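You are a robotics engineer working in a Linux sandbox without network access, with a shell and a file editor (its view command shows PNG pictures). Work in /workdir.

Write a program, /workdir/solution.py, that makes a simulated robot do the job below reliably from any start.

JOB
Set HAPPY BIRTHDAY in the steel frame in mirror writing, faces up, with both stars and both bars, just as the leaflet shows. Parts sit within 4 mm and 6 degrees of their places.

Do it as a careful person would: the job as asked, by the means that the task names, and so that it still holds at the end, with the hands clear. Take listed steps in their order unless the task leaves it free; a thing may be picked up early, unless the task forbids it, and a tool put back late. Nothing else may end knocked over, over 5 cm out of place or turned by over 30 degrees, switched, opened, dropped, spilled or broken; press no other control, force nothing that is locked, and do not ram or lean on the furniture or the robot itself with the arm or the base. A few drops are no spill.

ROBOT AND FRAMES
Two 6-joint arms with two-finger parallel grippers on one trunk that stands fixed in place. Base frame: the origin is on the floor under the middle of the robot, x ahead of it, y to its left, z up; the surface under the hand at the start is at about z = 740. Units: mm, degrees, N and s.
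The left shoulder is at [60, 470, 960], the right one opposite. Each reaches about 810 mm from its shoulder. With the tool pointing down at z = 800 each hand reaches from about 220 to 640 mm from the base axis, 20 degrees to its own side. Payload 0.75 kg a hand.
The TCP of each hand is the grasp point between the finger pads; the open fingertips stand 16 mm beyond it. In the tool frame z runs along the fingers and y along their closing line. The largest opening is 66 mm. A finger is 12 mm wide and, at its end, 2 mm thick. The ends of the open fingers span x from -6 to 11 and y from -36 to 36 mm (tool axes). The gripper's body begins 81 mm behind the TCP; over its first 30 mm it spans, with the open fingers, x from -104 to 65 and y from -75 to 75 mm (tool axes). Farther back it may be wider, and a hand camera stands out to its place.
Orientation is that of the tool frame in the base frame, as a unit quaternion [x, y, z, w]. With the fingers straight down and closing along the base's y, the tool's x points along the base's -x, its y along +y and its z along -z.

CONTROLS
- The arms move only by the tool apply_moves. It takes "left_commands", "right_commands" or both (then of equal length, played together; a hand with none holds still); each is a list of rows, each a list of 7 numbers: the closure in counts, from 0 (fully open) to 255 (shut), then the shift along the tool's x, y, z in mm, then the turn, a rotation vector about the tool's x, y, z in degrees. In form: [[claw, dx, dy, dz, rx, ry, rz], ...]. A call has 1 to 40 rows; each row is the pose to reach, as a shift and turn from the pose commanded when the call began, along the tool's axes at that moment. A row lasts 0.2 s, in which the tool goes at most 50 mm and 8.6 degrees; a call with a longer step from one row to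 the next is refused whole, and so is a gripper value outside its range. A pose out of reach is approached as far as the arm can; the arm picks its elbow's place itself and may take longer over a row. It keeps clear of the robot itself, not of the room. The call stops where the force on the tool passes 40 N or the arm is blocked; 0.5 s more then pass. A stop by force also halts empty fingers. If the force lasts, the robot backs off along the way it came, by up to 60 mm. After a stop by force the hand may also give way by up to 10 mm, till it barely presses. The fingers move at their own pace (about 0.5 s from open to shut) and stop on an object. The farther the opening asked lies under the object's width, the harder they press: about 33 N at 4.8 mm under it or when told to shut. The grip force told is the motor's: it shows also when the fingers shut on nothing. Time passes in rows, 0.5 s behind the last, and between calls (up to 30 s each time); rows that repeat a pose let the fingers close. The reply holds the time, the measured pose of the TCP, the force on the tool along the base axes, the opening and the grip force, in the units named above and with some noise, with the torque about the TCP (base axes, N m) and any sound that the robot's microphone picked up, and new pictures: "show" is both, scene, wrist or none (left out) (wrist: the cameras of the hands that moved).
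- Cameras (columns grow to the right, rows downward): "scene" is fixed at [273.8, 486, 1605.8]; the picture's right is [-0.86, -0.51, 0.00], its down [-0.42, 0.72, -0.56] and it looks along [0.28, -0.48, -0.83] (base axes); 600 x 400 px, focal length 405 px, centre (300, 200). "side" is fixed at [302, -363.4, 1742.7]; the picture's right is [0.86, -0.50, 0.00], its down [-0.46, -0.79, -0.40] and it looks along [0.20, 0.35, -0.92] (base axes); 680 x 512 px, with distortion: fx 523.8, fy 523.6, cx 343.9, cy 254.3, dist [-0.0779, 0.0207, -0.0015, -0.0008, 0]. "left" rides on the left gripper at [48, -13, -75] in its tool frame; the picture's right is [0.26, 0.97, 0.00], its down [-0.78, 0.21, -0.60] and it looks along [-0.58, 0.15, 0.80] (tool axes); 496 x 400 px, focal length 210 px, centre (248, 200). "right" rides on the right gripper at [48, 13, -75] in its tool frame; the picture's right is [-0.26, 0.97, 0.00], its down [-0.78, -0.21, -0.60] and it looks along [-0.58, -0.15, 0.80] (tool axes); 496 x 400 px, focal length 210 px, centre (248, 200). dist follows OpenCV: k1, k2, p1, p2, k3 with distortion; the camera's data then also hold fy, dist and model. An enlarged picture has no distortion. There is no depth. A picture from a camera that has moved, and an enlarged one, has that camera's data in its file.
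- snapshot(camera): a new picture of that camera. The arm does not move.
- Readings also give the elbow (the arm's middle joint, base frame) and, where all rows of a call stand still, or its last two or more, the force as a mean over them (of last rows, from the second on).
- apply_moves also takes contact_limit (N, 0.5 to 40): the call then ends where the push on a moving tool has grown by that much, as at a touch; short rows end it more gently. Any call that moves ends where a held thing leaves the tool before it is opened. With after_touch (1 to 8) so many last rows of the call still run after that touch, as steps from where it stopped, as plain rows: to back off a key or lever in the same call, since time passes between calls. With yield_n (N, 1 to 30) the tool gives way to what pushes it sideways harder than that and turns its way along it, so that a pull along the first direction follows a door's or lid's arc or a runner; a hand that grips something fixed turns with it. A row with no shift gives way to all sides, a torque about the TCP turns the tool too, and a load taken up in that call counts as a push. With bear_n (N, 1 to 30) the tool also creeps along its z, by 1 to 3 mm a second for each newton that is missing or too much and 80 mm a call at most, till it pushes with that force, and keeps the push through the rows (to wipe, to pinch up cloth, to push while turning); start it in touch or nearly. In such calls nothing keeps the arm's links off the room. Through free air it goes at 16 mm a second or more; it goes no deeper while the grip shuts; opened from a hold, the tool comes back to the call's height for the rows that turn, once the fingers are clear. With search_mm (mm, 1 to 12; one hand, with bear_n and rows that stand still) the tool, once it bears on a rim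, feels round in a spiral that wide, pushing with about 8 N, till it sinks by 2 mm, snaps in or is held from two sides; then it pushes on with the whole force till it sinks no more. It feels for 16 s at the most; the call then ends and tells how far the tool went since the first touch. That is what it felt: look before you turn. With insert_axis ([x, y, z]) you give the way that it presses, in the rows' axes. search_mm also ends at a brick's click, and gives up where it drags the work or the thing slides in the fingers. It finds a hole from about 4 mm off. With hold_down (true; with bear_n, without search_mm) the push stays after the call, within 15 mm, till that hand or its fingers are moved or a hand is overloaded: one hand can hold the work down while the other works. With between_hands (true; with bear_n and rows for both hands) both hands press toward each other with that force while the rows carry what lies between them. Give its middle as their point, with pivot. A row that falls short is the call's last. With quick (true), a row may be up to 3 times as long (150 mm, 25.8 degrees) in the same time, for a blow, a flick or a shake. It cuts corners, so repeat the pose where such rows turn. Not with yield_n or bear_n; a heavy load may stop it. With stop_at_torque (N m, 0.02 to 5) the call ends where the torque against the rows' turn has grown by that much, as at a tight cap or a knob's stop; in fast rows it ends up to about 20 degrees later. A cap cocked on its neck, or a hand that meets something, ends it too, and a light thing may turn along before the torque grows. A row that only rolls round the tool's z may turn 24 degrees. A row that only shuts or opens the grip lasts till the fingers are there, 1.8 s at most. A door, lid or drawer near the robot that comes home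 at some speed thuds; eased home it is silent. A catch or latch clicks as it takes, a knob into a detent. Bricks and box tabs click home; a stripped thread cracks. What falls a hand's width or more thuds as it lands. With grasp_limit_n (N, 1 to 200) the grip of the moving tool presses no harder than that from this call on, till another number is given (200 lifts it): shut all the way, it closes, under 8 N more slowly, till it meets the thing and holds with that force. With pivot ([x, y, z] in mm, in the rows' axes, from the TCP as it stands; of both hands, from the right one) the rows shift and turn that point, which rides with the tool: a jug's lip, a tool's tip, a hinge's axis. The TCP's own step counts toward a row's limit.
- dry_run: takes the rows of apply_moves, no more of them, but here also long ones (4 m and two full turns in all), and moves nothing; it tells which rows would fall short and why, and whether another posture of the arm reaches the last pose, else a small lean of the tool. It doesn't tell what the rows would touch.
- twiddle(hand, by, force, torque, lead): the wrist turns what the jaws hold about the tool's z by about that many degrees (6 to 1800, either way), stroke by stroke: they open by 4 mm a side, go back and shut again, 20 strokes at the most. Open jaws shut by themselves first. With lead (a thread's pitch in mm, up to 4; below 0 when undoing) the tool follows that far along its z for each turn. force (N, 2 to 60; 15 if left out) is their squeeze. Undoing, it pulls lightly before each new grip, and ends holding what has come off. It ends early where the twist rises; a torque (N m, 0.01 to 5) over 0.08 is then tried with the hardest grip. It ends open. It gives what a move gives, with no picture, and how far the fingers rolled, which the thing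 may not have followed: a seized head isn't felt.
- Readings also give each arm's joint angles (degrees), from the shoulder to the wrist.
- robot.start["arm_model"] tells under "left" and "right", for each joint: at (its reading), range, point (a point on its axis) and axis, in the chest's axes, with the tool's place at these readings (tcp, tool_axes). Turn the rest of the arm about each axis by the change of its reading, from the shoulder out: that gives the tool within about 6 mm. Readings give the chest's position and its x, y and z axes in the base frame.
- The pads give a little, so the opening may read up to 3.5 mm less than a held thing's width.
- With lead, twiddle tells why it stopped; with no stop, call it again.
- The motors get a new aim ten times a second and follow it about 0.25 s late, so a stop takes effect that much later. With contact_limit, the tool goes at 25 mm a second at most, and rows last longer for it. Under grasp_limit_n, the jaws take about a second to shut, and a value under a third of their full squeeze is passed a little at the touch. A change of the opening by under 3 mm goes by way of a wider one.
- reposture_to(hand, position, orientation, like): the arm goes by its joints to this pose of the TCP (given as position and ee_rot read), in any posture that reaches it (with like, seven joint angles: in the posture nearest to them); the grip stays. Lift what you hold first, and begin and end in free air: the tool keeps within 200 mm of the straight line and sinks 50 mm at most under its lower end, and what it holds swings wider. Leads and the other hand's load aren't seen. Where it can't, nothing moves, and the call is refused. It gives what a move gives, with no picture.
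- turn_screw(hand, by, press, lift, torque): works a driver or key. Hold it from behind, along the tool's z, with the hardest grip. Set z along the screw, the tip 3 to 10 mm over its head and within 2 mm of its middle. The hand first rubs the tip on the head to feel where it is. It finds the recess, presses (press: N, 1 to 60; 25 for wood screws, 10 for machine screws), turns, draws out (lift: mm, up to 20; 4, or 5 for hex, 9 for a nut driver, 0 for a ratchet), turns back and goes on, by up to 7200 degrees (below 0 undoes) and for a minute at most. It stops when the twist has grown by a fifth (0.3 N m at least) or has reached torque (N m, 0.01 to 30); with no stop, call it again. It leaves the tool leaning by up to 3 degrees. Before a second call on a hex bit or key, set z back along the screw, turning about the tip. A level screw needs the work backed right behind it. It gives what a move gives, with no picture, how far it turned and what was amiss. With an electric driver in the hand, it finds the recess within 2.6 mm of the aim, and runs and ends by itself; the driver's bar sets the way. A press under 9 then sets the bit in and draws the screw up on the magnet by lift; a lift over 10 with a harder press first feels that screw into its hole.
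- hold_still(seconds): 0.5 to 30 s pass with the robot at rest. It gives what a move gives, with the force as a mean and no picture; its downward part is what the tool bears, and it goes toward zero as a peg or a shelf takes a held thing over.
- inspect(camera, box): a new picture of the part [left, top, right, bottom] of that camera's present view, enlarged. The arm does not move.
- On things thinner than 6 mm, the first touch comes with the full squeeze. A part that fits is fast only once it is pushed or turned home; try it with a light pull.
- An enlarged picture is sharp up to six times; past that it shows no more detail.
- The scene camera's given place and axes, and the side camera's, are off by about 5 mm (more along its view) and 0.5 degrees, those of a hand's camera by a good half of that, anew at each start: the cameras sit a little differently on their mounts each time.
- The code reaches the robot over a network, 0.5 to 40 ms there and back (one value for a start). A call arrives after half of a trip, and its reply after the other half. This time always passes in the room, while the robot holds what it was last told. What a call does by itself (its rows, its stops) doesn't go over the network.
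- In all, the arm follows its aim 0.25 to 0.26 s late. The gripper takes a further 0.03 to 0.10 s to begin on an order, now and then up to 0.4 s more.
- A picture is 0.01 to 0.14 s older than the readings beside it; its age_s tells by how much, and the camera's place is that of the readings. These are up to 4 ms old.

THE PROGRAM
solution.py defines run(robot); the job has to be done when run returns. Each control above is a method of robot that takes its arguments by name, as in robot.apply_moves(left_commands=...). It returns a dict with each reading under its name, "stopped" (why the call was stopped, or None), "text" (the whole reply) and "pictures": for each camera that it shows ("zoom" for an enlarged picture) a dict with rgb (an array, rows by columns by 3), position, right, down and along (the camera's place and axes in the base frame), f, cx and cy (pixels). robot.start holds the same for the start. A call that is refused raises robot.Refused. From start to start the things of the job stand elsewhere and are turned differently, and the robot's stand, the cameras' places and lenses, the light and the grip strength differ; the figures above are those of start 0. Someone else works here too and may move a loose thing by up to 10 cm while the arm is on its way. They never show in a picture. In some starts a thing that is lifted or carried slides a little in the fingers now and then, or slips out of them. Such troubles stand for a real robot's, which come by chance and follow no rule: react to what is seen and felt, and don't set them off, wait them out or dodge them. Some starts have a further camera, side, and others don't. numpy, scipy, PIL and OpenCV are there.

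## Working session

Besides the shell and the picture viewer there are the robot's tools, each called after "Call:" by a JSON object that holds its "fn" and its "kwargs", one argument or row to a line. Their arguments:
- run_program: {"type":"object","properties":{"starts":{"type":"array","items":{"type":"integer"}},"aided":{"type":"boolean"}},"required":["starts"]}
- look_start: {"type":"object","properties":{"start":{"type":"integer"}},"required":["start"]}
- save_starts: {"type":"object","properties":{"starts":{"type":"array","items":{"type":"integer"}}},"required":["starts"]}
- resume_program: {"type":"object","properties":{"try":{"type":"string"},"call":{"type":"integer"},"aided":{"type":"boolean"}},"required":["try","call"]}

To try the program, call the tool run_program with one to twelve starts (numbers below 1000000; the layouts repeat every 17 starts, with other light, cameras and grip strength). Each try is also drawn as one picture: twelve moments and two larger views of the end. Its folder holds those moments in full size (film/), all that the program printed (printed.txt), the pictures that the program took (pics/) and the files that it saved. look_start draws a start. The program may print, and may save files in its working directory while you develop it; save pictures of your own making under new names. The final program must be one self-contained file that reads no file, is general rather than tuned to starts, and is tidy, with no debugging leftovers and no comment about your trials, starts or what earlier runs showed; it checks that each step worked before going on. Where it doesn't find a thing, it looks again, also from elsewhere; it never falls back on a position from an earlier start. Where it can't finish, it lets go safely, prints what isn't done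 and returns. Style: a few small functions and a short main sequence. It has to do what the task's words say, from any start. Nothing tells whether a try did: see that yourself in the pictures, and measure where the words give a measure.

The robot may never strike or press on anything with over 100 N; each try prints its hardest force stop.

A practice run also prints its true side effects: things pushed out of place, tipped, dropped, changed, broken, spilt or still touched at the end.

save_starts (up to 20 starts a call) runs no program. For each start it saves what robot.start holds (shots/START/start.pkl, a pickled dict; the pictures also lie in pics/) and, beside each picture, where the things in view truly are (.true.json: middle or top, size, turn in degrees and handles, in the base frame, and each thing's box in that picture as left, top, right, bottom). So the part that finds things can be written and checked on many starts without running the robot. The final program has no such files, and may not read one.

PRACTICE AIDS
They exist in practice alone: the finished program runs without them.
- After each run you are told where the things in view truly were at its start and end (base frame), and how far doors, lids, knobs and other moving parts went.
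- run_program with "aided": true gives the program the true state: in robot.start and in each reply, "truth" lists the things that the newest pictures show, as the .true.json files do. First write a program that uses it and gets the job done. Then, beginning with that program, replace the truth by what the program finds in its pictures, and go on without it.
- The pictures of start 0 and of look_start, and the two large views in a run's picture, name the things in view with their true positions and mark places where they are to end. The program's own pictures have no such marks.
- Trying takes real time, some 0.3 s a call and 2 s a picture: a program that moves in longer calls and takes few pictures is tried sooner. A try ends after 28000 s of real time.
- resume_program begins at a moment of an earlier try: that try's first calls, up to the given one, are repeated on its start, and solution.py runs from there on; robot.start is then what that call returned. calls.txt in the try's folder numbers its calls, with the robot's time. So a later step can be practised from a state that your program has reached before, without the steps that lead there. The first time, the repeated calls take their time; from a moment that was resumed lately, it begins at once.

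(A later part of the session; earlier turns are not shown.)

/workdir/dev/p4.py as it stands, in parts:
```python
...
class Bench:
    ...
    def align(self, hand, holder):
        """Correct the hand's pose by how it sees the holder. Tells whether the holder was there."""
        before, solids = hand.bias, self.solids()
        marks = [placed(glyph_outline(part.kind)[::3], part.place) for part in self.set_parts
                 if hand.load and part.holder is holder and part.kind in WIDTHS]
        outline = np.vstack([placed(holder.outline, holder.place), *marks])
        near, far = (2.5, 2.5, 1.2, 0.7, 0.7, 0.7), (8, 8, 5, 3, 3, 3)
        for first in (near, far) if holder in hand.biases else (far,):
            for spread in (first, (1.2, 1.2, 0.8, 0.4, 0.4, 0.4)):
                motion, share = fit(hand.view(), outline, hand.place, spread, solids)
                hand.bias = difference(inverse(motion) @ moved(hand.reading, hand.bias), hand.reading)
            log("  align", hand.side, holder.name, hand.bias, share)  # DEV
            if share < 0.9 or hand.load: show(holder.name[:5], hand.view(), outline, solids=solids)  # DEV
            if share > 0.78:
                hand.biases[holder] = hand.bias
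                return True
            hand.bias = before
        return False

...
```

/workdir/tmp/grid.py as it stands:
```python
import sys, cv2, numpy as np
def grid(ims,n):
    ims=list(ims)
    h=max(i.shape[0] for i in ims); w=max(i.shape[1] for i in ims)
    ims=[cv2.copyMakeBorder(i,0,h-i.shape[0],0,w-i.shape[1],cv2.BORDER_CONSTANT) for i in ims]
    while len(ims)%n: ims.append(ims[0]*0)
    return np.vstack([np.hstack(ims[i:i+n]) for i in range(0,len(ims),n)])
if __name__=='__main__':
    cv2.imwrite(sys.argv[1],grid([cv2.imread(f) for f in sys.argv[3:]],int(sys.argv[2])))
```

Call:
{"fn": "run_program", "kwargs": {
  "starts": [3,6,8,9,10,11,12,13,14,15]
}}

```text
start 3: the program ran to its end; ended at 585 s after 369 calls; force stops 0; side effects: none; picture: runs/013_start3/film.png
truly, at the start (base frame, mm): steel type frame middle [513.0, -38.0, 751.0], turned -88.0 degrees; star ornament middle [475.0, -228.0, 760.0], turned -101.0 degrees; wood letter h middle [533.0, 152.0, 760.0], turned -91.0 degrees; wood letter a middle [599.0, 290.0, 760.0], turned -91.0 degrees; wood letter p middle [597.0, -251.0, 760.0], turned -101.0 degrees; wood letter p middle [584.0, -319.0, 760.0], turned -101.0 degrees; wood letter y middle [523.0, -308.0, 760.0], turned -101.0 degrees; star ornament middle [462.0, -297.0, 760.0], turned -101.0 degrees; wood letter b middle [595.0, 151.0, 760.0], turned -91.0 degrees; wood letter i middle [473.0, 224.0, 760.0], turned -91.0 degrees; wood letter r middle [571.0, -388.0, 760.0], turned -101.0 degrees; wood letter t middle [536.0, -239.0, 760.0], turned -101.0 degrees; wood letter h middle [475.0, 294.0, 760.0], turned -91.0 degrees; wood letter d middle [537.0, 292.0, 760.0], turned -91.0 degrees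; wood letter a middle [597.0, 220.0, 760.0], turned -91.0 degrees; wood letter y middle [510.0, -377.0, 760.0], turned -101.0 degrees
truly, at the end (base frame, mm): steel type frame middle [332.0, -9.0, 751.0], turned -95.0 degrees; star ornament middle [370.0, 53.0, 761.0], turned -95.0 degrees; wood letter h middle [321.0, -6.0, 761.0], turned -95.0 degrees; wood letter a middle [325.0, 35.0, 761.0], turned -96.0 degrees; wood letter p middle [365.0, 5.0, 761.0], turned -95.0 degrees; wood letter p middle [364.0, -12.0, 761.0], turned -95.0 degrees; wood letter y middle [327.0, 57.0, 761.0], turned -95.0 degrees; star ornament middle [358.0, -77.0, 761.0], turned -95.0 degrees; wood letter b middle [314.0, -77.0, 761.0], turned -95.0 degrees; wood letter i middle [315.0, -62.0, 761.0], turned -95.0 degrees; wood letter r middle [317.0, -44.0, 761.0], turned -95.0 degrees; wood letter t middle [319.0, -25.0, 761.0], turned -95.0 degrees; wood letter h middle [360.0, -52.0, 761.0], turned -95.0 degrees; wood letter d middle [323.0, 14.0, 761.0], turned -95.0 degrees; wood letter a middle [362.0, -31.0, 761.0], turned -95.0 degrees; wood letter y middle [367.0, 26.0, 761.0], turned -95.0 degrees

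start 6: the program ran to its end; ended at 144 s after 87 calls; force stops 0; side effects: type y is still touched; picture: runs/013_start6/film.png
truly, at the start (base frame, mm): steel type frame middle [562.0, -64.0, 751.0], turned -84.0 degrees; star ornament middle [467.0, -257.0, 760.0], turned -87.0 degrees; wood letter h middle [535.0, 135.0, 760.0], turned -90.0 degrees; wood letter a middle [597.0, 275.0, 760.0], turned -90.0 degrees; wood letter p middle [591.0, -252.0, 760.0], turned -87.0 degrees; wood letter p middle [594.0, -322.0, 760.0], turned -87.0 degrees; wood letter y middle [532.0, -325.0, 760.0], turned -87.0 degrees; star ornament middle [470.0, -327.0, 760.0], turned -87.0 degrees; wood letter b middle [597.0, 135.0, 760.0], turned -90.0 degrees; wood letter i middle [473.0, 205.0, 760.0], turned -90.0 degrees; wood letter r middle [597.0, -392.0, 760.0], turned -87.0 degrees; wood letter t middle [529.0, -255.0, 760.0], turned -87.0 degrees; wood letter h middle [473.0, 275.0, 760.0], turned -90.0 degrees; wood letter d middle [535.0, 275.0, 760.0], turned -90.0 degrees; wood letter a middle [597.0, 205.0, 760.0], turned -90.0 degrees; wood letter y middle [535.0, -395.0, 760.0], turned -87.0 degrees
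truly, at the end (base frame, mm): steel type frame middle [328.0, -48.0, 751.0], turned -101.0 degrees; star ornament middle [371.0, 10.0, 761.0], turned -101.0 degrees; wood letter h middle [535.0, 135.0, 760.0], turned -90.0 degrees; wood letter a middle [597.0, 275.0, 760.0], turned -90.0 degrees; wood letter p middle [591.0, -252.0, 760.0], turned -87.0 degrees; wood letter p middle [594.0, -322.0, 760.0], turned -87.0 degrees; wood letter y middle [369.0, -42.0, 794.0], turned -89.0 degrees; star ornament middle [470.0, -328.0, 760.0], turned -87.0 degrees; wood letter b middle [597.0, 135.0, 760.0], turned -90.0 degrees; wood letter i middle [473.0, 205.0, 760.0], turned -90.0 degrees; wood letter r middle [597.0, -392.0, 760.0], turned -87.0 degrees; wood letter t middle [529.0, -255.0, 760.0], turned -87.0 degrees; wood letter h middle [473.0, 275.0, 760.0], turned -90.0 degrees; wood letter d middle [535.0, 275.0, 760.0], turned -90.0 degrees; wood letter a middle [597.0, 205.0, 760.0], turned -90.0 degrees; wood letter y middle [535.0, -395.0, 760.0], turned -87.0 degrees
Not done: the Y does not sit well in the fingers

start 8: the program ran to its end; ended at 609 s after 388 calls; force stops 0; side effects: none; picture: runs/013_start8/film.png
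truly, at the start (base frame, mm): steel type frame middle [529.0, -68.0, 751.0], turned -99.0 degrees; star ornament middle [470.0, -268.0, 760.0], turned -82.0 degrees; wood letter h middle [536.0, 108.0, 760.0], turned -85.0 degrees; wood letter a middle [586.0, 253.0, 760.0], turned -85.0 degrees; wood letter p middle [593.0, -251.0, 760.0], turned -82.0 degrees; wood letter p middle [602.0, -320.0, 760.0], turned -82.0 degrees; wood letter y middle [541.0, -329.0, 760.0], turned -82.0 degrees; star ornament middle [480.0, -337.0, 760.0], turned -82.0 degrees; wood letter b middle [597.0, 113.0, 760.0], turned -85.0 degrees; wood letter i middle [468.0, 173.0, 760.0], turned -85.0 degrees; wood letter r middle [612.0, -390.0, 760.0], turned -82.0 degrees; wood letter t middle [531.0, -260.0, 760.0], turned -82.0 degrees; wood letter h middle [462.0, 243.0, 760.0], turned -85.0 degrees; wood letter d middle [524.0, 248.0, 760.0], turned -85.0 degrees; wood letter a middle [592.0, 183.0, 760.0], turned -85.0 degrees; wood letter y middle [551.0, -398.0, 760.0], turned -82.0 degrees
truly, at the end (base frame, mm): steel type frame middle [315.0, -60.0, 751.0], turned -99.0 degrees; star ornament middle [357.0, -1.0, 761.0], turned -99.0 degrees; wood letter h middle [305.0, -56.0, 761.0], turned -99.0 degrees; wood letter a middle [311.0, -16.0, 761.0], turned -99.0 degrees; wood letter p middle [350.0, -47.0, 761.0], turned -99.0 degrees; wood letter p middle [347.0, -65.0, 761.0], turned -99.0 degrees; wood letter y middle [315.0, 7.0, 761.0], turned -99.0 degrees; star ornament middle [337.0, -129.0, 761.0], turned -99.0 degrees; wood letter b middle [294.0, -126.0, 761.0], turned -99.0 degrees; wood letter i middle [296.0, -111.0, 761.0], turned -99.0 degrees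; wood letter r middle [299.0, -94.0, 761.0], turned -99.0 degrees; wood letter t middle [302.0, -75.0, 761.0], turned -99.0 degrees; wood letter h middle [341.0, -104.0, 761.0], turned -99.0 degrees; wood letter d middle [308.0, -36.0, 761.0], turned -99.0 degrees; wood letter a middle [344.0, -83.0, 761.0], turned -99.0 degrees; wood letter y middle [353.0, -26.0, 761.0], turned -99.0 degrees

start 9: the program ran to its end; ended at 317 s after 195 calls; force stops 0; side effects: type reglet is still touched; picture: runs/013_start9/film.png
truly, at the start (base frame, mm): steel type frame middle [597.0, -71.0, 751.0], turned -87.0 degrees; star ornament middle [473.0, -245.0, 760.0], turned -90.0 degrees; wood letter h middle [527.0, 113.0, 760.0], turned -91.0 degrees; wood letter a middle [592.0, 252.0, 760.0], turned -91.0 degrees; wood letter p middle [597.0, -245.0, 760.0], turned -90.0 degrees; wood letter p middle [597.0, -315.0, 760.0], turned -90.0 degrees; wood letter y middle [535.0, -315.0, 760.0], turned -90.0 degrees; star ornament middle [473.0, -315.0, 760.0], turned -90.0 degrees; wood letter b middle [589.0, 112.0, 760.0], turned -91.0 degrees; wood letter i middle [466.0, 185.0, 760.0], turned -91.0 degrees; wood letter r middle [597.0, -385.0, 760.0], turned -90.0 degrees; wood letter t middle [535.0, -245.0, 760.0], turned -90.0 degrees; wood letter h middle [468.0, 255.0, 760.0], turned -91.0 degrees; wood letter d middle [530.0, 253.0, 760.0], turned -91.0 degrees; wood letter a middle [590.0, 182.0, 760.0], turned -91.0 degrees; wood letter y middle [535.0, -385.0, 760.0], turned -90.0 degrees
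truly, at the end (base frame, mm): steel type frame middle [306.0, -52.0, 751.0], turned -96.0 degrees; star ornament middle [345.0, 9.0, 761.0], turned -96.0 degrees; wood letter h middle [527.0, 113.0, 760.0], turned -91.0 degrees; wood letter a middle [592.0, 252.0, 760.0], turned -91.0 degrees; wood letter p middle [339.0, -55.0, 761.0], turned -96.0 degrees; wood letter p middle [339.0, -37.0, 761.0], turned -96.0 degrees; wood letter y middle [342.0, -17.0, 761.0], turned -96.0 degrees; star ornament middle [332.0, -120.0, 761.0], turned -97.0 degrees; wood letter b middle [589.0, 112.0, 760.0], turned -91.0 degrees; wood letter i middle [466.0, 185.0, 760.0], turned -91.0 degrees; wood letter r middle [597.0, -385.0, 760.0], turned -90.0 degrees; wood letter t middle [535.0, -245.0, 760.0], turned -90.0 degrees; wood letter h middle [334.0, -95.0, 761.0], turned -96.0 degrees; wood letter d middle [530.0, 253.0, 760.0], turned -91.0 degrees; wood letter a middle [333.0, -73.0, 761.0], turned -96.0 degrees; wood letter y middle [535.0, -385.0, 760.0], turned -90.0 degrees
Not done: the brown does not go in

start 10: the program ran to its end; ended at 54 s after 26 calls; force stops 0; side effects: none; picture: runs/013_start10/film.png
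truly, at the start (base frame, mm): steel type frame middle [612.0, -52.0, 751.0], turned -107.0 degrees; star ornament middle [466.0, -274.0, 760.0], turned -94.0 degrees; wood letter h middle [535.0, 135.0, 760.0], turned -90.0 degrees; wood letter a middle [597.0, 275.0, 760.0], turned -90.0 degrees; wood letter p middle [590.0, -282.0, 760.0], turned -94.0 degrees; wood letter p middle [585.0, -352.0, 760.0], turned -94.0 degrees; wood letter y middle [523.0, -348.0, 760.0], turned -94.0 degrees; star ornament middle [461.0, -344.0, 760.0], turned -94.0 degrees; wood letter b middle [597.0, 135.0, 760.0], turned -90.0 degrees; wood letter i middle [473.0, 205.0, 760.0], turned -90.0 degrees; wood letter r middle [580.0, -422.0, 760.0], turned -94.0 degrees; wood letter t middle [528.0, -278.0, 760.0], turned -94.0 degrees; wood letter h middle [473.0, 275.0, 760.0], turned -90.0 degrees; wood letter d middle [535.0, 275.0, 760.0], turned -90.0 degrees; wood letter a middle [597.0, 205.0, 760.0], turned -90.0 degrees; wood letter y middle [518.0, -418.0, 760.0], turned -94.0 degrees
truly, at the end (base frame, mm): steel type frame middle [612.0, -52.0, 751.0], turned -107.0 degrees; star ornament middle [466.0, -274.0, 760.0], turned -94.0 degrees; wood letter h middle [535.0, 135.0, 760.0], turned -90.0 degrees; wood letter a middle [597.0, 275.0, 760.0], turned -90.0 degrees; wood letter p middle [590.0, -282.0, 760.0], turned -94.0 degrees; wood letter p middle [585.0, -352.0, 760.0], turned -94.0 degrees; wood letter y middle [523.0, -348.0, 760.0], turned -94.0 degrees; star ornament middle [461.0, -344.0, 760.0], turned -94.0 degrees; wood letter b middle [597.0, 135.0, 760.0], turned -90.0 degrees; wood letter i middle [473.0, 205.0, 760.0], turned -90.0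 degrees; wood letter r middle [580.0, -422.0, 760.0], turned -94.0 degrees; wood letter t middle [528.0, -278.0, 760.0], turned -94.0 degrees; wood letter h middle [473.0, 275.0, 760.0], turned -90.0 degrees; wood letter d middle [535.0, 275.0, 760.0], turned -90.0 degrees; wood letter a middle [597.0, 205.0, 760.0], turned -90.0 degrees; wood letter y middle [518.0, -418.0, 760.0], turned -94.0 degrees
Not done: the right hand does not see the right case

start 11: the program ran to its end; ended at 564 s after 360 calls; force stops 0; side effects: none; picture: runs/013_start11/film.png
truly, at the start (base frame, mm): steel type frame middle [560.0, -41.0, 751.0], turned -63.0 degrees; star ornament middle [478.0, -222.0, 760.0], turned -89.0 degrees; wood letter h middle [526.0, 144.0, 760.0], turned -92.0 degrees; wood letter a middle [594.0, 281.0, 760.0], turned -92.0 degrees; wood letter p middle [602.0, -220.0, 760.0], turned -89.0 degrees; wood letter p middle [604.0, -290.0, 760.0], turned -89.0 degrees; wood letter y middle [542.0, -291.0, 760.0], turned -89.0 degrees; star ornament middle [480.0, -292.0, 760.0], turned -89.0 degrees; wood letter b middle [588.0, 141.0, 760.0], turned -92.0 degrees; wood letter i middle [467.0, 216.0, 760.0], turned -92.0 degrees; wood letter r middle [605.0, -359.0, 760.0], turned -89.0 degrees; wood letter t middle [540.0, -221.0, 760.0], turned -89.0 degrees; wood letter h middle [470.0, 286.0, 760.0], turned -92.0 degrees; wood letter d middle [532.0, 283.0, 760.0], turned -92.0 degrees; wood letter a middle [591.0, 211.0, 760.0], turned -92.0 degrees; wood letter y middle [543.0, -361.0, 760.0], turned -89.0 degrees
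truly, at the end (base frame, mm): steel type frame middle [304.0, -50.0, 751.0], turned -95.0 degrees; star ornament middle [342.0, 12.0, 761.0], turned -95.0 degrees; wood letter h middle [292.0, -48.0, 761.0], turned -95.0 degrees; wood letter a middle [296.0, -7.0, 761.0], turned -95.0 degrees; wood letter p middle [338.0, -35.0, 761.0], turned -95.0 degrees; wood letter p middle [336.0, -53.0, 761.0], turned -95.0 degrees; wood letter y middle [339.0, -14.0, 761.0], turned -95.0 degrees; star ornament middle [330.0, -117.0, 761.0], turned -95.0 degrees; wood letter b middle [284.0, -118.0, 761.0], turned -95.0 degrees; wood letter i middle [287.0, -103.0, 761.0], turned -95.0 degrees; wood letter r middle [288.0, -86.0, 761.0], turned -95.0 degrees; wood letter t middle [290.0, -67.0, 761.0], turned -95.0 degrees; wood letter h middle [333.0, -93.0, 761.0], turned -95.0 degrees; wood letter d middle [294.0, -27.0, 761.0], turned -95.0 degrees; wood letter a middle [334.0, -71.0, 761.0], turned -95.0 degrees; wood letter y middle [295.0, 17.0, 761.0], turned -95.0 degrees
Not done: the blue slipped out

start 12: the program ran to its end; ended at 40 s after 18 calls; force stops 0; side effects: none; picture: runs/013_start12/film.png
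truly, at the start (base frame, mm): steel type frame middle [597.0, -28.0, 751.0], turned -94.0 degrees; star ornament middle [461.0, -262.0, 760.0], turned -88.0 degrees; wood letter h middle [535.0, 135.0, 760.0], turned -90.0 degrees; wood letter a middle [597.0, 275.0, 760.0], turned -90.0 degrees; wood letter p middle [584.0, -257.0, 760.0], turned -88.0 degrees; wood letter p middle [587.0, -327.0, 760.0], turned -88.0 degrees; wood letter y middle [525.0, -329.0, 760.0], turned -88.0 degrees; star ornament middle [463.0, -332.0, 760.0], turned -88.0 degrees; wood letter b middle [597.0, 135.0, 760.0], turned -90.0 degrees; wood letter i middle [473.0, 205.0, 760.0], turned -90.0 degrees; wood letter r middle [590.0, -396.0, 760.0], turned -88.0 degrees; wood letter t middle [522.0, -259.0, 760.0], turned -88.0 degrees; wood letter h middle [473.0, 275.0, 760.0], turned -90.0 degrees; wood letter d middle [535.0, 275.0, 760.0], turned -90.0 degrees; wood letter a middle [597.0, 205.0, 760.0], turned -90.0 degrees; wood letter y middle [528.0, -399.0, 760.0], turned -88.0 degrees
truly, at the end (base frame, mm): steel type frame middle [597.0, -28.0, 751.0], turned -94.0 degrees; star ornament middle [461.0, -262.0, 760.0], turned -88.0 degrees; wood letter h middle [535.0, 135.0, 760.0], turned -90.0 degrees; wood letter a middle [597.0, 275.0, 760.0], turned -90.0 degrees; wood letter p middle [584.0, -257.0, 760.0], turned -88.0 degrees; wood letter p middle [587.0, -327.0, 760.0], turned -88.0 degrees; wood letter y middle [525.0, -329.0, 760.0], turned -88.0 degrees; star ornament middle [463.0, -332.0, 760.0], turned -88.0 degrees; wood letter b middle [597.0, 135.0, 760.0], turned -90.0 degrees; wood letter i middle [473.0, 205.0, 760.0], turned -90.0 degrees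; wood letter r middle [590.0, -396.0, 760.0], turned -88.0 degrees; wood letter t middle [522.0, -259.0, 760.0], turned -88.0 degrees; wood letter h middle [473.0, 275.0, 760.0], turned -90.0 degrees; wood letter d middle [535.0, 275.0, 760.0], turned -90.0 degrees; wood letter a middle [597.0, 205.0, 760.0], turned -90.0 degrees; wood letter y middle [528.0, -399.0, 760.0], turned -88.0 degrees
Not done: the left hand does not see the left case

start 13: the program ran to its end; ended at 600 s after 380 calls; force stops 0; side effects: none; picture: runs/013_start13/film.png
truly, at the start (base frame, mm): steel type frame middle [559.0, -41.0, 751.0], turned -95.0 degrees; star ornament middle [469.0, -283.0, 760.0], turned -84.0 degrees; wood letter h middle [535.0, 135.0, 760.0], turned -90.0 degrees; wood letter a middle [597.0, 275.0, 760.0], turned -90.0 degrees; wood letter p middle [592.0, -270.0, 760.0], turned -84.0 degrees; wood letter p middle [599.0, -340.0, 760.0], turned -84.0 degrees; wood letter y middle [538.0, -346.0, 760.0], turned -84.0 degrees; star ornament middle [476.0, -352.0, 760.0], turned -84.0 degrees; wood letter b middle [597.0, 135.0, 760.0], turned -90.0 degrees; wood letter i middle [473.0, 205.0, 760.0], turned -90.0 degrees; wood letter r middle [607.0, -409.0, 760.0], turned -84.0 degrees; wood letter t middle [531.0, -276.0, 760.0], turned -84.0 degrees; wood letter h middle [473.0, 275.0, 760.0], turned -90.0 degrees; wood letter d middle [535.0, 275.0, 760.0], turned -90.0 degrees; wood letter a middle [597.0, 205.0, 760.0], turned -90.0 degrees; wood letter y middle [545.0, -416.0, 760.0], turned -84.0 degrees
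truly, at the end (base frame, mm): steel type frame middle [311.0, -41.0, 751.0], turned -98.0 degrees; star ornament middle [352.0, 19.0, 761.0], turned -98.0 degrees; wood letter h middle [300.0, -38.0, 761.0], turned -98.0 degrees; wood letter a middle [306.0, 3.0, 761.0], turned -98.0 degrees; wood letter p middle [345.0, -27.0, 761.0], turned -98.0 degrees; wood letter p middle [343.0, -45.0, 761.0], turned -98.0 degrees; wood letter y middle [348.0, -6.0, 761.0], turned -98.0 degrees; star ornament middle [334.0, -108.0, 761.0], turned -98.0 degrees; wood letter b middle [291.0, -108.0, 761.0], turned -98.0 degrees; wood letter i middle [293.0, -93.0, 761.0], turned -98.0 degrees; wood letter r middle [295.0, -76.0, 761.0], turned -98.0 degrees; wood letter t middle [298.0, -57.0, 761.0], turned -98.0 degrees; wood letter h middle [338.0, -84.0, 761.0], turned -98.0 degrees; wood letter d middle [303.0, -17.0, 761.0], turned -98.0 degrees; wood letter a middle [340.0, -63.0, 761.0], turned -98.0 degrees; wood letter y middle [309.0, 25.0, 761.0], turned -98.0 degrees

start 14: the program ran to its end; ended at 536 s after 347 calls; force stops 0; side effects: none; picture: runs/013_start14/film.png
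truly, at the start (base frame, mm): steel type frame middle [560.0, -65.0, 751.0], turned -108.0 degrees; star ornament middle [469.0, -249.0, 760.0], turned -92.0 degrees; wood letter h middle [539.0, 134.0, 760.0], turned -89.0 degrees; wood letter a middle [600.0, 275.0, 760.0], turned -89.0 degrees; wood letter p middle [593.0, -253.0, 760.0], turned -92.0 degrees; wood letter p middle [591.0, -323.0, 760.0], turned -92.0 degrees; wood letter y middle [529.0, -321.0, 760.0], turned -92.0 degrees; star ornament middle [467.0, -319.0, 760.0], turned -92.0 degrees; wood letter b middle [601.0, 135.0, 760.0], turned -89.0 degrees; wood letter i middle [476.0, 204.0, 760.0], turned -89.0 degrees; wood letter r middle [589.0, -393.0, 760.0], turned -92.0 degrees; wood letter t middle [531.0, -251.0, 760.0], turned -92.0 degrees; wood letter h middle [476.0, 274.0, 760.0], turned -89.0 degrees; wood letter d middle [538.0, 274.0, 760.0], turned -89.0 degrees; wood letter a middle [600.0, 205.0, 760.0], turned -89.0 degrees; wood letter y middle [527.0, -391.0, 760.0], turned -92.0 degrees
truly, at the end (base frame, mm): steel type frame middle [315.0, -40.0, 751.0], turned -97.0 degrees; star ornament middle [354.0, 21.0, 761.0], turned -97.0 degrees; wood letter h middle [298.0, -37.0, 761.0], turned -97.0 degrees; wood letter a middle [308.0, 3.0, 761.0], turned -97.0 degrees; wood letter p middle [349.0, -26.0, 761.0], turned -97.0 degrees; wood letter p middle [347.0, -43.0, 761.0], turned -97.0 degrees; wood letter y middle [303.0, 27.0, 761.0], turned -94.0 degrees; star ornament middle [339.0, -107.0, 761.0], turned -97.0 degrees; wood letter b middle [294.0, -108.0, 761.0], turned -97.0 degrees; wood letter i middle [296.0, -92.0, 761.0], turned -97.0 degrees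; wood letter r middle [298.0, -75.0, 761.0], turned -97.0 degrees; wood letter t middle [297.0, -56.0, 761.0], turned -97.0 degrees; wood letter h middle [342.0, -83.0, 761.0], turned -97.0 degrees; wood letter d middle [306.0, -17.0, 761.0], turned -97.0 degrees; wood letter a middle [344.0, -62.0, 761.0], turned -97.0 degrees; wood letter y middle [351.0, -5.0, 761.0], turned -97.0 degrees
Not done: the blue slipped out

start 15: the program ran to its end; ended at 622 s after 401 calls; force stops 0; side effects: type bar is still touched; picture: runs/013_start15/film.png
truly, at the start (base frame, mm): steel type frame middle [565.0, -70.0, 751.0], turned -82.0 degrees; star ornament middle [455.0, -288.0, 760.0], turned -84.0 degrees; wood letter h middle [522.0, 119.0, 760.0], turned -94.0 degrees; wood letter a middle [594.0, 254.0, 760.0], turned -94.0 degrees; wood letter p middle [578.0, -275.0, 760.0], turned -84.0 degrees; wood letter p middle [586.0, -344.0, 760.0], turned -84.0 degrees; wood letter y middle [524.0, -351.0, 760.0], turned -84.0 degrees; star ornament middle [462.0, -358.0, 760.0], turned -84.0 degrees; wood letter b middle [584.0, 114.0, 760.0], turned -94.0 degrees; wood letter i middle [465.0, 193.0, 760.0], turned -94.0 degrees; wood letter r middle [593.0, -414.0, 760.0], turned -84.0 degrees; wood letter t middle [516.0, -282.0, 760.0], turned -84.0 degrees; wood letter h middle [470.0, 263.0, 760.0], turned -94.0 degrees; wood letter d middle [532.0, 258.0, 760.0], turned -94.0 degrees; wood letter a middle [589.0, 184.0, 760.0], turned -94.0 degrees; wood letter y middle [532.0, -421.0, 760.0], turned -84.0 degrees
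truly, at the end (base frame, mm): steel type frame middle [311.0, -63.0, 751.0], turned -101.0 degrees; star ornament middle [356.0, -6.0, 761.0], turned -101.0 degrees; wood letter h middle [300.0, -58.0, 761.0], turned -102.0 degrees; wood letter a middle [339.0, -87.0, 761.0], turned -101.0 degrees; wood letter p middle [343.0, -69.0, 761.0], turned -102.0 degrees; wood letter p middle [346.0, -52.0, 761.0], turned -102.0 degrees; wood letter y middle [351.0, -31.0, 761.0], turned -101.0 degrees; star ornament middle [330.0, -132.0, 761.0], turned -101.0 degrees; wood letter b middle [283.0, -128.0, 761.0], turned -101.0 degrees; wood letter i middle [288.0, -113.0, 761.0], turned -101.0 degrees; wood letter r middle [283.0, -94.0, 761.0], turned -102.0 degrees; wood letter t middle [288.0, -75.0, 761.0], turned -102.0 degrees; wood letter h middle [335.0, -108.0, 761.0], turned -101.0 degrees; wood letter d middle [302.0, -38.0, 761.0], turned -102.0 degrees; wood letter a middle [305.0, -18.0, 761.0], turned -102.0 degrees; wood letter y middle [306.0, 5.0, 761.0], turned -102.0 degrees
Not done: the right hand does not see the frame
```

```bash
cd /workdir; for s in 10 12; do echo == $s; grep -v -e ' miss ' -e '\[ v' -e ' read ' runs/013_start$s/log.txt | cut -c1-120 | tail -22; done; for s in 6 9 11 14 15; do echo == $s; grep -v -e ' miss ' -e '\[ v' -e settled runs/013_start$s/log.txt | sed 's/  */ /g' | cut -c1-330 | tail -14; done
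```

```text
== 10
locate frame [ 611.67  -51.67  750.      0.      0.   -106.  ] 0.84
locate left case [568.33 205.   748.     0.     0.   -90.  ] 0.9
locate right case [ 555.   -351.67  748.      0.      0.    -93.  ] 0.92
tips left [ 3.91  2.67 17.89 -0.17 -0.12  0.14] 0.97
  align left left case [-7.15  0.36  0.47  0.26 -2.08  0.1 ] 0.99
refound left case [563.82 206.28 748.     0.     0.   -90.1 ]
  align left left case [ 0.22 -0.01  0.59  0.33 -2.14 -0.06] 1.0
  align left left case [ 0.12  0.21  0.15  0.29 -2.11  0.01] 1.0
  align left left case [-0.32  0.3   0.94  0.24 -2.11  0.08] 1.0
  bar blue [28.95 73.66  0.    0.    0.    0.05] 0.45 0.77
  bar brown [-0.26 94.42  0.    0.    0.   -0.19] 0.66 1.0
tips right [ 9.62 -0.44 11.86  0.19 -0.14 -0.11] 0.91
  align right right case [-12.62  11.09  -4.14  -1.87  -6.08  -0.21] 0.46
locate right case [ 555.   -351.67  748.      0.      0.    -93.  ] 0.93
  align right right case [-17.24  11.94  -1.71  -2.07  -8.09   0.33] 0.5
locate right case [ 555.   -351.67  748.      0.      0.    -93.  ] 0.93
  align right right case [-17.87  12.52  -1.92  -2.04  -8.2    0.34] 0.49
locate right case [ 555.   -351.67  748.      0.      0.    -93.  ] 0.93
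TROUBLE the right hand does not see the right case
THE END
== 12
locate frame [595.   -28.33 750.     0.     0.   -94.  ] 0.71
locate left case [565.   211.67 748.     0.     0.   -90.  ] 0.88
locate right case [ 558.33 -318.33  748.      0.      0.    -87.  ] 0.92
tips left [ 3.23 -4.14 15.57 -0.1  -0.12  0.1 ] 0.98
  align left left case [-13.48  -9.27  -5.83   2.85  -4.99   0.43] 0.7
locate left case [565.   201.67 748.     0.     0.   -90.  ] 0.94
  align left left case [-10.14  -8.71  -6.13   2.69  -4.06   0.49] 0.73
locate left case [565.   201.67 748.     0.     0.   -90.  ] 0.94
  align left left case [-18.87 -10.06  -0.24   3.12  -7.51   0.63] 0.5
locate left case [565.   211.67 748.     0.     0.   -90.  ] 0.93
TROUBLE the left hand does not see the left case
THE END
== 6
 measure * [0. 0. 0. 0. 0. 0.] 0.0 0.0
 measure * [ 0.21 -0.47 -0. 0. 0. -2.32] 0.3 0.63
 measure * [-0.41 -0.1 0. 0. 0. 0.21] 0.3 0.0
 align right frame [ 2.48 -5.39 4.27 0.37 4.76 -1.38] 0.99
 measure * [-0.63 -0.09 0. 0. 0. -0.17] 1.0 0.99
REVIEW *(0.2 -2.3 -0) unseen [] t 124.0
 align right right case [-0.73 -0.32 4.81 3.99 3.73 -1.2 ] 0.98
 measure Y [-0.57 -0.76 0. 0. 0. -0. ] 0.98 0.93
grasp Y [ 528.72 -325.22 760. 180. -15. 96.78] [11.86 39.78 -2.15 13.85 49.29 84.72]
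gripped Y 23.1 [ 9.72 -0. -8.13] t 139.0
 align right frame [ 5.49 -4.21 2.97 0.85 5.42 -1.83] 0.81
 measure Y [-0.51 0.4 -0.06 -0. -0.01 0. ] 0.02 -0.04
TROUBLE the Y does not sit well in the fingers
THE END
== 9
 slid brown [ -5.87 -10.48 13.6 -0.08 0.18 0.12] F [-2.4 5.3 1.9] w 16.7
 slid brown [-5.64 -8.9 9.89 0.12 4.87 -0.13] F [-3.6 7.1 1.7] w 16.7
 slid brown [ 4.79 -8.16 9.92 0.1 5.02 -0.05] F [-3.6 6.2 0.7] w 16.7
 slid brown [ 7.93 -7.18 4.26 0.41 -0.31 0.23] F [ 3.4 -4.9 3.1] w 16.6
 slid brown [ -5.73 -11.22 9.63 0.06 0.34 0.3 ] F [ 3.1 -6.6 -3.4] w 16.6
 slid brown [-4.87 -9.27 10.09 0.17 5.09 0.13] F [-2.8 7.3 1. ] w 16.6
 slid brown [ 8.89 -9.05 10.09 0.17 5.1 0.21] F [-3.9 6.7 1.9] w 16.6
 slid brown [12.02 -7.54 4.09 0.15 -0.4 0.36] F [ 2.1 -5.6 2.5] w 16.6
 slid brown [ -6.62 -11.68 10.37 -0.34 0.41 0.26] F [ 4.7 -7. -3.1] w 16.6
 slid brown [-5.59 -9.26 10.1 0.1 4.85 0.19] F [-3.5 6.4 1.1] w 16.6
 slid brown [12.49 -9.19 9.86 0.01 4.92 0.26] F [-2.9 7.1 0.8] w 16.6
 slid brown [15.56 -7.15 3.87 0.33 -0.55 0.21] F [ 3.2 -5.6 2.2] w 16.6
TROUBLE the brown does not go in
THE END
== 11
 measure Y [0.05 0.36 0. 0. 0. 0.34] 0.33 0.23
 measure Y [-0.66 0.39 0. 0. 0. -0.95] 1.0 0.0
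 align right frame [ 2.52 -1.11 1.28 -0.6 2.71 -0.24] 0.99
 measure * [-0.15 -0.16 0. 0. 0. 0.04] 1.0 0.98
 measure Y [-0.19 -1.28 0. 0. 0. 0.28] 0.98 0.89
REVIEW *(0.2 -0.6 0) Y(0.4 -0.4 -0) P(0.7 -0.3 -0) P(0.7 -0.4 0) A(0.6 -0.4 -0) H(1.4 -0.5 -0) *(1.6 -0.7 -0) brown(0.4 -0.5 -0) B(0.1 -3.4 0) I(0.0 -2.1 -0) R(0.0 -2.6 -1) T(-0.2 -1.8 -0) H(-0.2 -1.6 -0) D(-0.2 -1.1 -0) A(-0.2 -1.4 0) Y(-1.7 -4.4 0) unseen [] t 548.5
 align right right case [ 2.13 -3.4 -1.89 1.49 2.74 -0.96] 0.96
 measure blue [-0.04 -0.76 0. 0. 0. -0.59] 0.96 
grasp blue [ 666.49 -284.74 769. -180. 18. -179.67] [ 19.7 57.14 -38.71 -9.61 52.74 22.75]
gripped blue 13.0 [-0. -0.19 0.84] t 561.0
 STOPPED stopped in row 12 (right hand): the held thing left the tool; the commanded pose is now the measured one
LOST blue [ 495.63 -179.81 800.97 0.41 -0.43 -90.76] t 564.0
TROUBLE the blue slipped out
THE END
== 14
 measure B [ 0.55 0.12 0. 0. 0. -0.05] 0.78 0.69
 measure B [-2.06 -0.13 0. 0. 0. -0.89] 0.59 0.5
 measure Y [-0.14 -6.89 0. 0. 0. 2.18] 0.98 0.91
 align right frame [-2.97 4.22 1.37 -1.65 -2.06 1.27] 0.95
 measure B [-0.88 -0.75 0. 0. 0. -0.13] 1.0 0.95
REVIEW *(0.2 -1.0 0) Y(0.2 -0.5 0) P(0.5 -0.3 -0) P(0.5 -0.4 -0) A(0.5 -0.4 -0) H(0.7 -0.5 -0) *(1.1 -0.8 -0) brown(0.5 -0.9 -0) B(-0.7 -1.9 0) I(-0.0 -1.9 -0) R(-0.0 -1.8 -1) T(-0.3 -5.6 -0) H(-0.3 -6.6 0) D(-0.3 -1.0 0) A(-0.4 -1.0 0) Y(-1.0 -9.2 2) unseen [] t 523.9
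 align right right case [ 2.79 3.88 2.56 -2.44 -0.71 -0.4 ] 0.99
 measure blue [ 0.03 -0.52 0. 0. 0. -0.3 ] 0.99 
grasp blue [ 655.07 -324.42 769. 180. 14. 177.39] [ 13.86 55.67 -36.51 -1.38 57.56 17.17]
gripped blue 13.3 [-0. -0.36 -0.83] t 534.2
 STOPPED stopped in row 8 (right hand): the held thing left the tool; the commanded pose is now the measured one
LOST blue [ 567.53 -261.88 792.17 1.29 0.83 -94.44] t 536.3
TROUBLE the blue slipped out
THE END
== 15
grasp blue [ 643.81 -327.19 769. 180. 14. -169.11] [ 14.96 55.51 -35.92 -7.1 58.84 7.78]
gripped blue 13.2 [ 0. -0.07 -0.66] t 597.6
 align right frame [ 3.67 3.07 7.55 3.89 1.03 -1.36] 0.19
 align right frame [-5.08 0.03 -1.81 1.7 2.93 -1.44] 0.51
 align right frame [ 1.34 3.79 6.55 4.16 0.96 -1.26] 0.84
refound frame [319.09 -62.68 750. 0. 0. -98.04]
 align right frame [-7.97 7.59 3.89 4.25 1.76 -0.75] 0.41
 align right frame [-2.3 -3.23 -0.66 4.09 3.68 -0.64] 0.53
 align right frame [ 3.93 5.57 7.31 3.89 1.04 -1.46] 0.83
refound frame [318.66 -63.09 750. 0. 0. -97.97]
 align right frame [-5.56 7.07 5.98 3.92 1.54 -0.62] 0.34
 align right frame [-4.31 -2.22 7.64 0.97 4.39 -0.87] 0.55
TROUBLE the right hand does not see the frame
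THE END
```

```bash
cd /workdir; python3 tmp/grid.py tmp/g1.png 3 $(ls runs/013_start10/v*right* | head -1) $(ls runs/013_start12/v*left* | head -1) $(ls runs/013_start6/v*_Y.jpg | tail -1) $(ls runs/013_start9/v*_end.jpg | head -1) $(ls runs/013_start9/v*_brown.jpg | tail -1) $(ls runs/013_start15/v*_frame.jpg | tail -1); python3 tmp/grid.py tmp/g2.png 2 runs/013_start11/film/11* runs/013_start14/film/11* $(ls runs/013_start11/v*_end.jpg | tail -1) $(ls runs/013_start14/v*_end.jpg | tail -1)
```

```text
[ WARN:0@0.025] global loadsave.cpp:275 findDecoder imread_('runs/013_start12/v001_left'): can't open/read file: check file path/integrity
[ WARN:0@0.025] global loadsave.cpp:275 findDecoder imread_('.jpg'): can't open/read file: check file path/integrity
Traceback (most recent call last):
  File "/workdir/tmp/grid.py", line 9, in <module>
    cv2.imwrite(sys.argv[1],grid([cv2.imread(f) for f in sys.argv[3:]],int(sys.argv[2])))
                            ~~~~^^^^^^^^^^^^^^^^^^^^^^^^^^^^^^^^^^^^^^^^^^^^^^^^^^^^^^^^
  File "/workdir/tmp/grid.py", line 4, in grid
    h=max(i.shape[0] for i in ims); w=max(i.shape[1] for i in ims)
  File "/workdir/tmp/grid.py", line 4, in <genexpr>
    h=max(i.shape[0] for i in ims); w=max(i.shape[1] for i in ims)
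          ^^^^^^^
AttributeError: 'NoneType' object has no attribute 'shape'
```

View /workdir/tmp/g1.png

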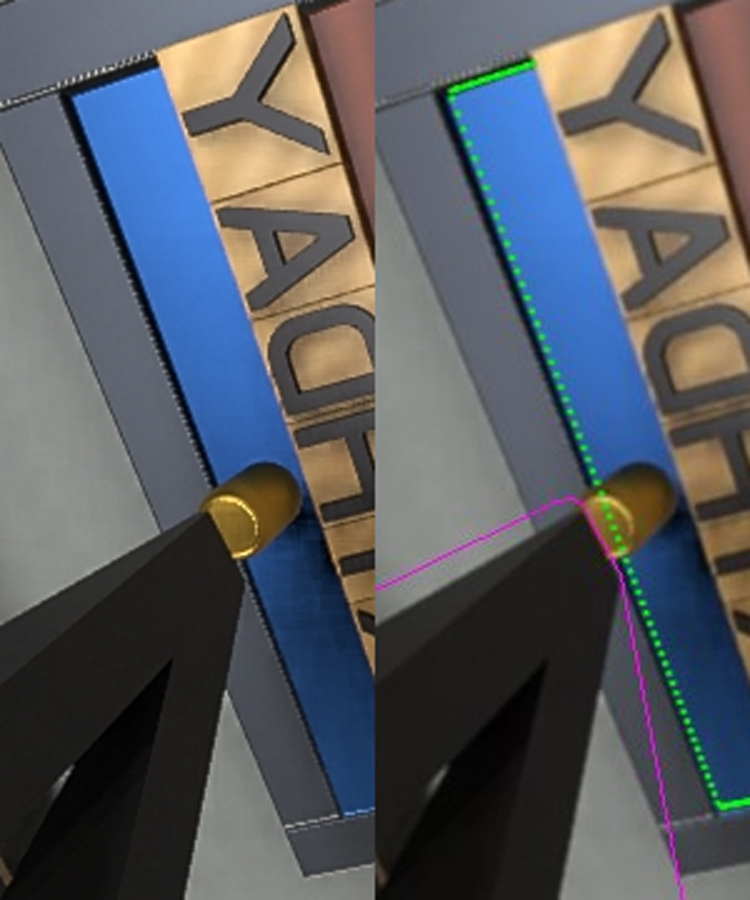

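View /workdir/tmp/g2.png

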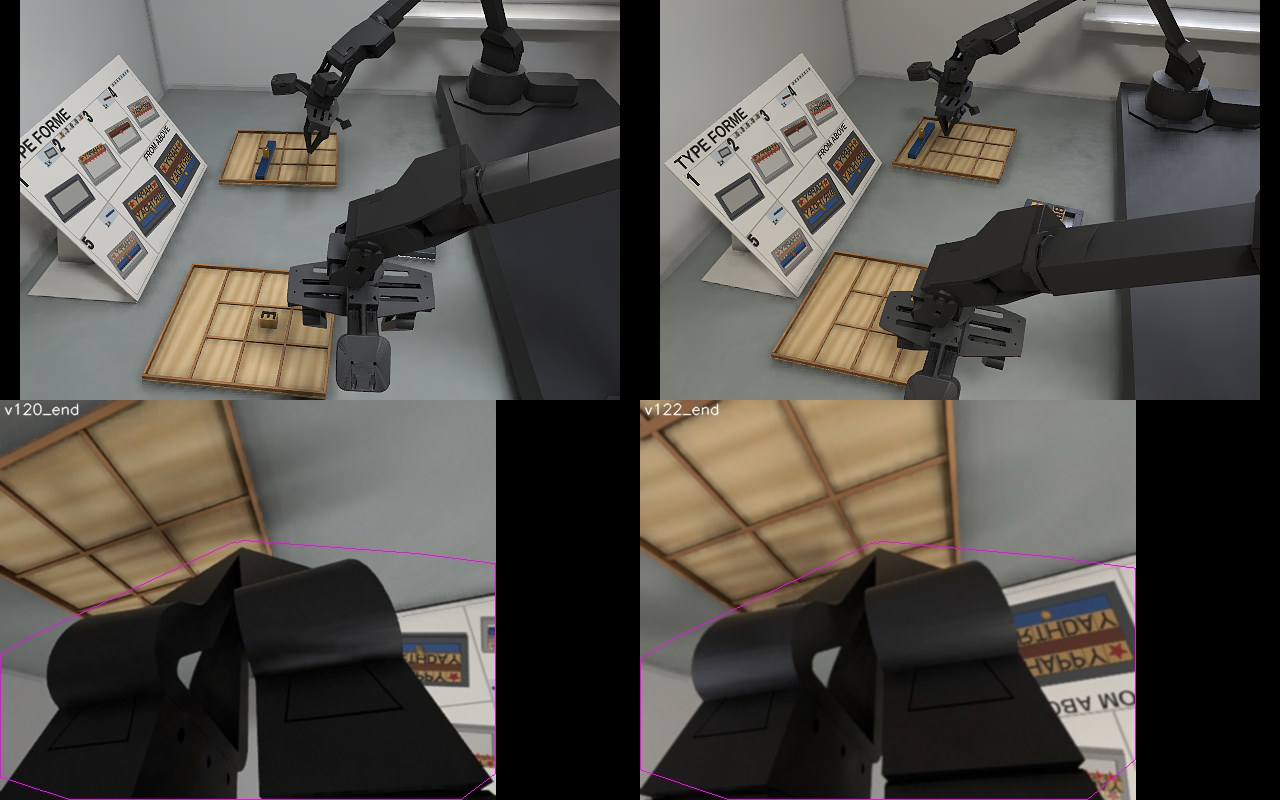

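```bash
cd /workdir; python3 tmp/grid.py tmp/g1.png 3 "$(ls runs/013_start10/v*right* | head -1)" "$(ls runs/013_start12/v*left* | head -1)" $(ls runs/013_start6/v*_Y.jpg | tail -1) $(ls runs/013_start9/v*_end.jpg | head -1) $(ls runs/013_start9/v*_brown.jpg | tail -1) $(ls runs/013_start15/v*_frame.jpg | tail -1); sed -i 's/show(holder.name\[:5\]/show(holder.name[:4]/' dev/p4.py; grep -B12 -A4 "gripped Y" runs/013_start6/log.txt | cut -c1-200
```

```text
     right miss [ 4.02 18.85 -5.37  0.18  1.26 -0.81] dq [ 1.9   2.5  -3.56  0.04  1.68  3.1 ] way [-1.  1.  1.  1. -1. -1.] t 127.8
     right miss [ 7.82 11.24 -3.77  0.38  0.6  -0.55] dq [ 0.91  2.31 -3.51  0.24  1.41  1.66] way [-1. -1.  1. -1. -1. -1.] t 129.1
  align right right case [-0.73 -0.32  4.81  3.99  3.73 -1.2 ] 0.98
  measure Y [-0.57 -0.76  0.    0.    0.   -0.  ] 0.98 0.93
grasp Y [ 528.72 -325.22  760.    180.    -15.     96.78] [11.86 39.78 -2.15 13.85 49.29 84.72]
     right miss [13.5  13.33 11.5   1.18 -1.73 -0.45] dq [ 0.91  0.23 -2.92  0.76  0.57  1.04] way [-1.  1.  1. -1. -1. -1.] t 131.1
     right miss [12.9  10.53 12.3   0.91 -2.44 -0.11] dq [ 0.76 -0.37 -1.95  0.47 -0.38  0.53] way [-1. -1.  1. -1. -1. -1.] t 132.5
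     right miss [ 9.4   9.33 11.9   0.93 -1.74  0.28] dq [ 0.63 -0.51 -1.6   0.63  0.22  0.01] way [-1.  1.  1. -1.  1. -1.] t 133.8
     right miss [ 8.8   8.43 12.    0.86 -1.99  0.27] dq [ 0.58 -0.77 -1.11  0.58 -0.24 -0.08] way [-1.  1.  1. -1. -1. -1.] t 135.2
     right miss [-8.8  -3.97 -9.1  -0.58  2.16  0.19] dq [-0.2   0.78  0.53 -0.34  0.95 -0.01] way [-1.  1.  1. -1.  1.  1.] t 136.6
     right miss [-3.1  -9.87 -8.   -1.04  0.78 -0.28] dq [-0.73  0.59  0.58 -1.07 -0.24  0.17] way [ 1. -1. -1.  1. -1.  1.] t 137.8
   settled 4 [ 3.33 10.18  8.13  1.03 -0.81  0.13]
gripped Y 23.1 [ 9.72 -0.   -8.13] t 139.0
     right miss [ 13.54 -26.58  -3.21  -0.97  -1.19   0.52] dq [-2.69 -1.72  3.95 -0.77 -2.   -3.02] way [ 1.  1. -1. -1.  1.  1.] t 142.5
     right miss [  7.74 -20.98  -8.11  -1.24  -0.18   0.31] dq [-1.94 -0.68  2.96 -0.26 -1.26 -2.28] way [ 1.  1. -1.  1.  1.  1.] t 143.9
  align right frame [ 5.49 -4.21  2.97  0.85  5.42 -1.83] 0.81
   [ v011_frame ]
```

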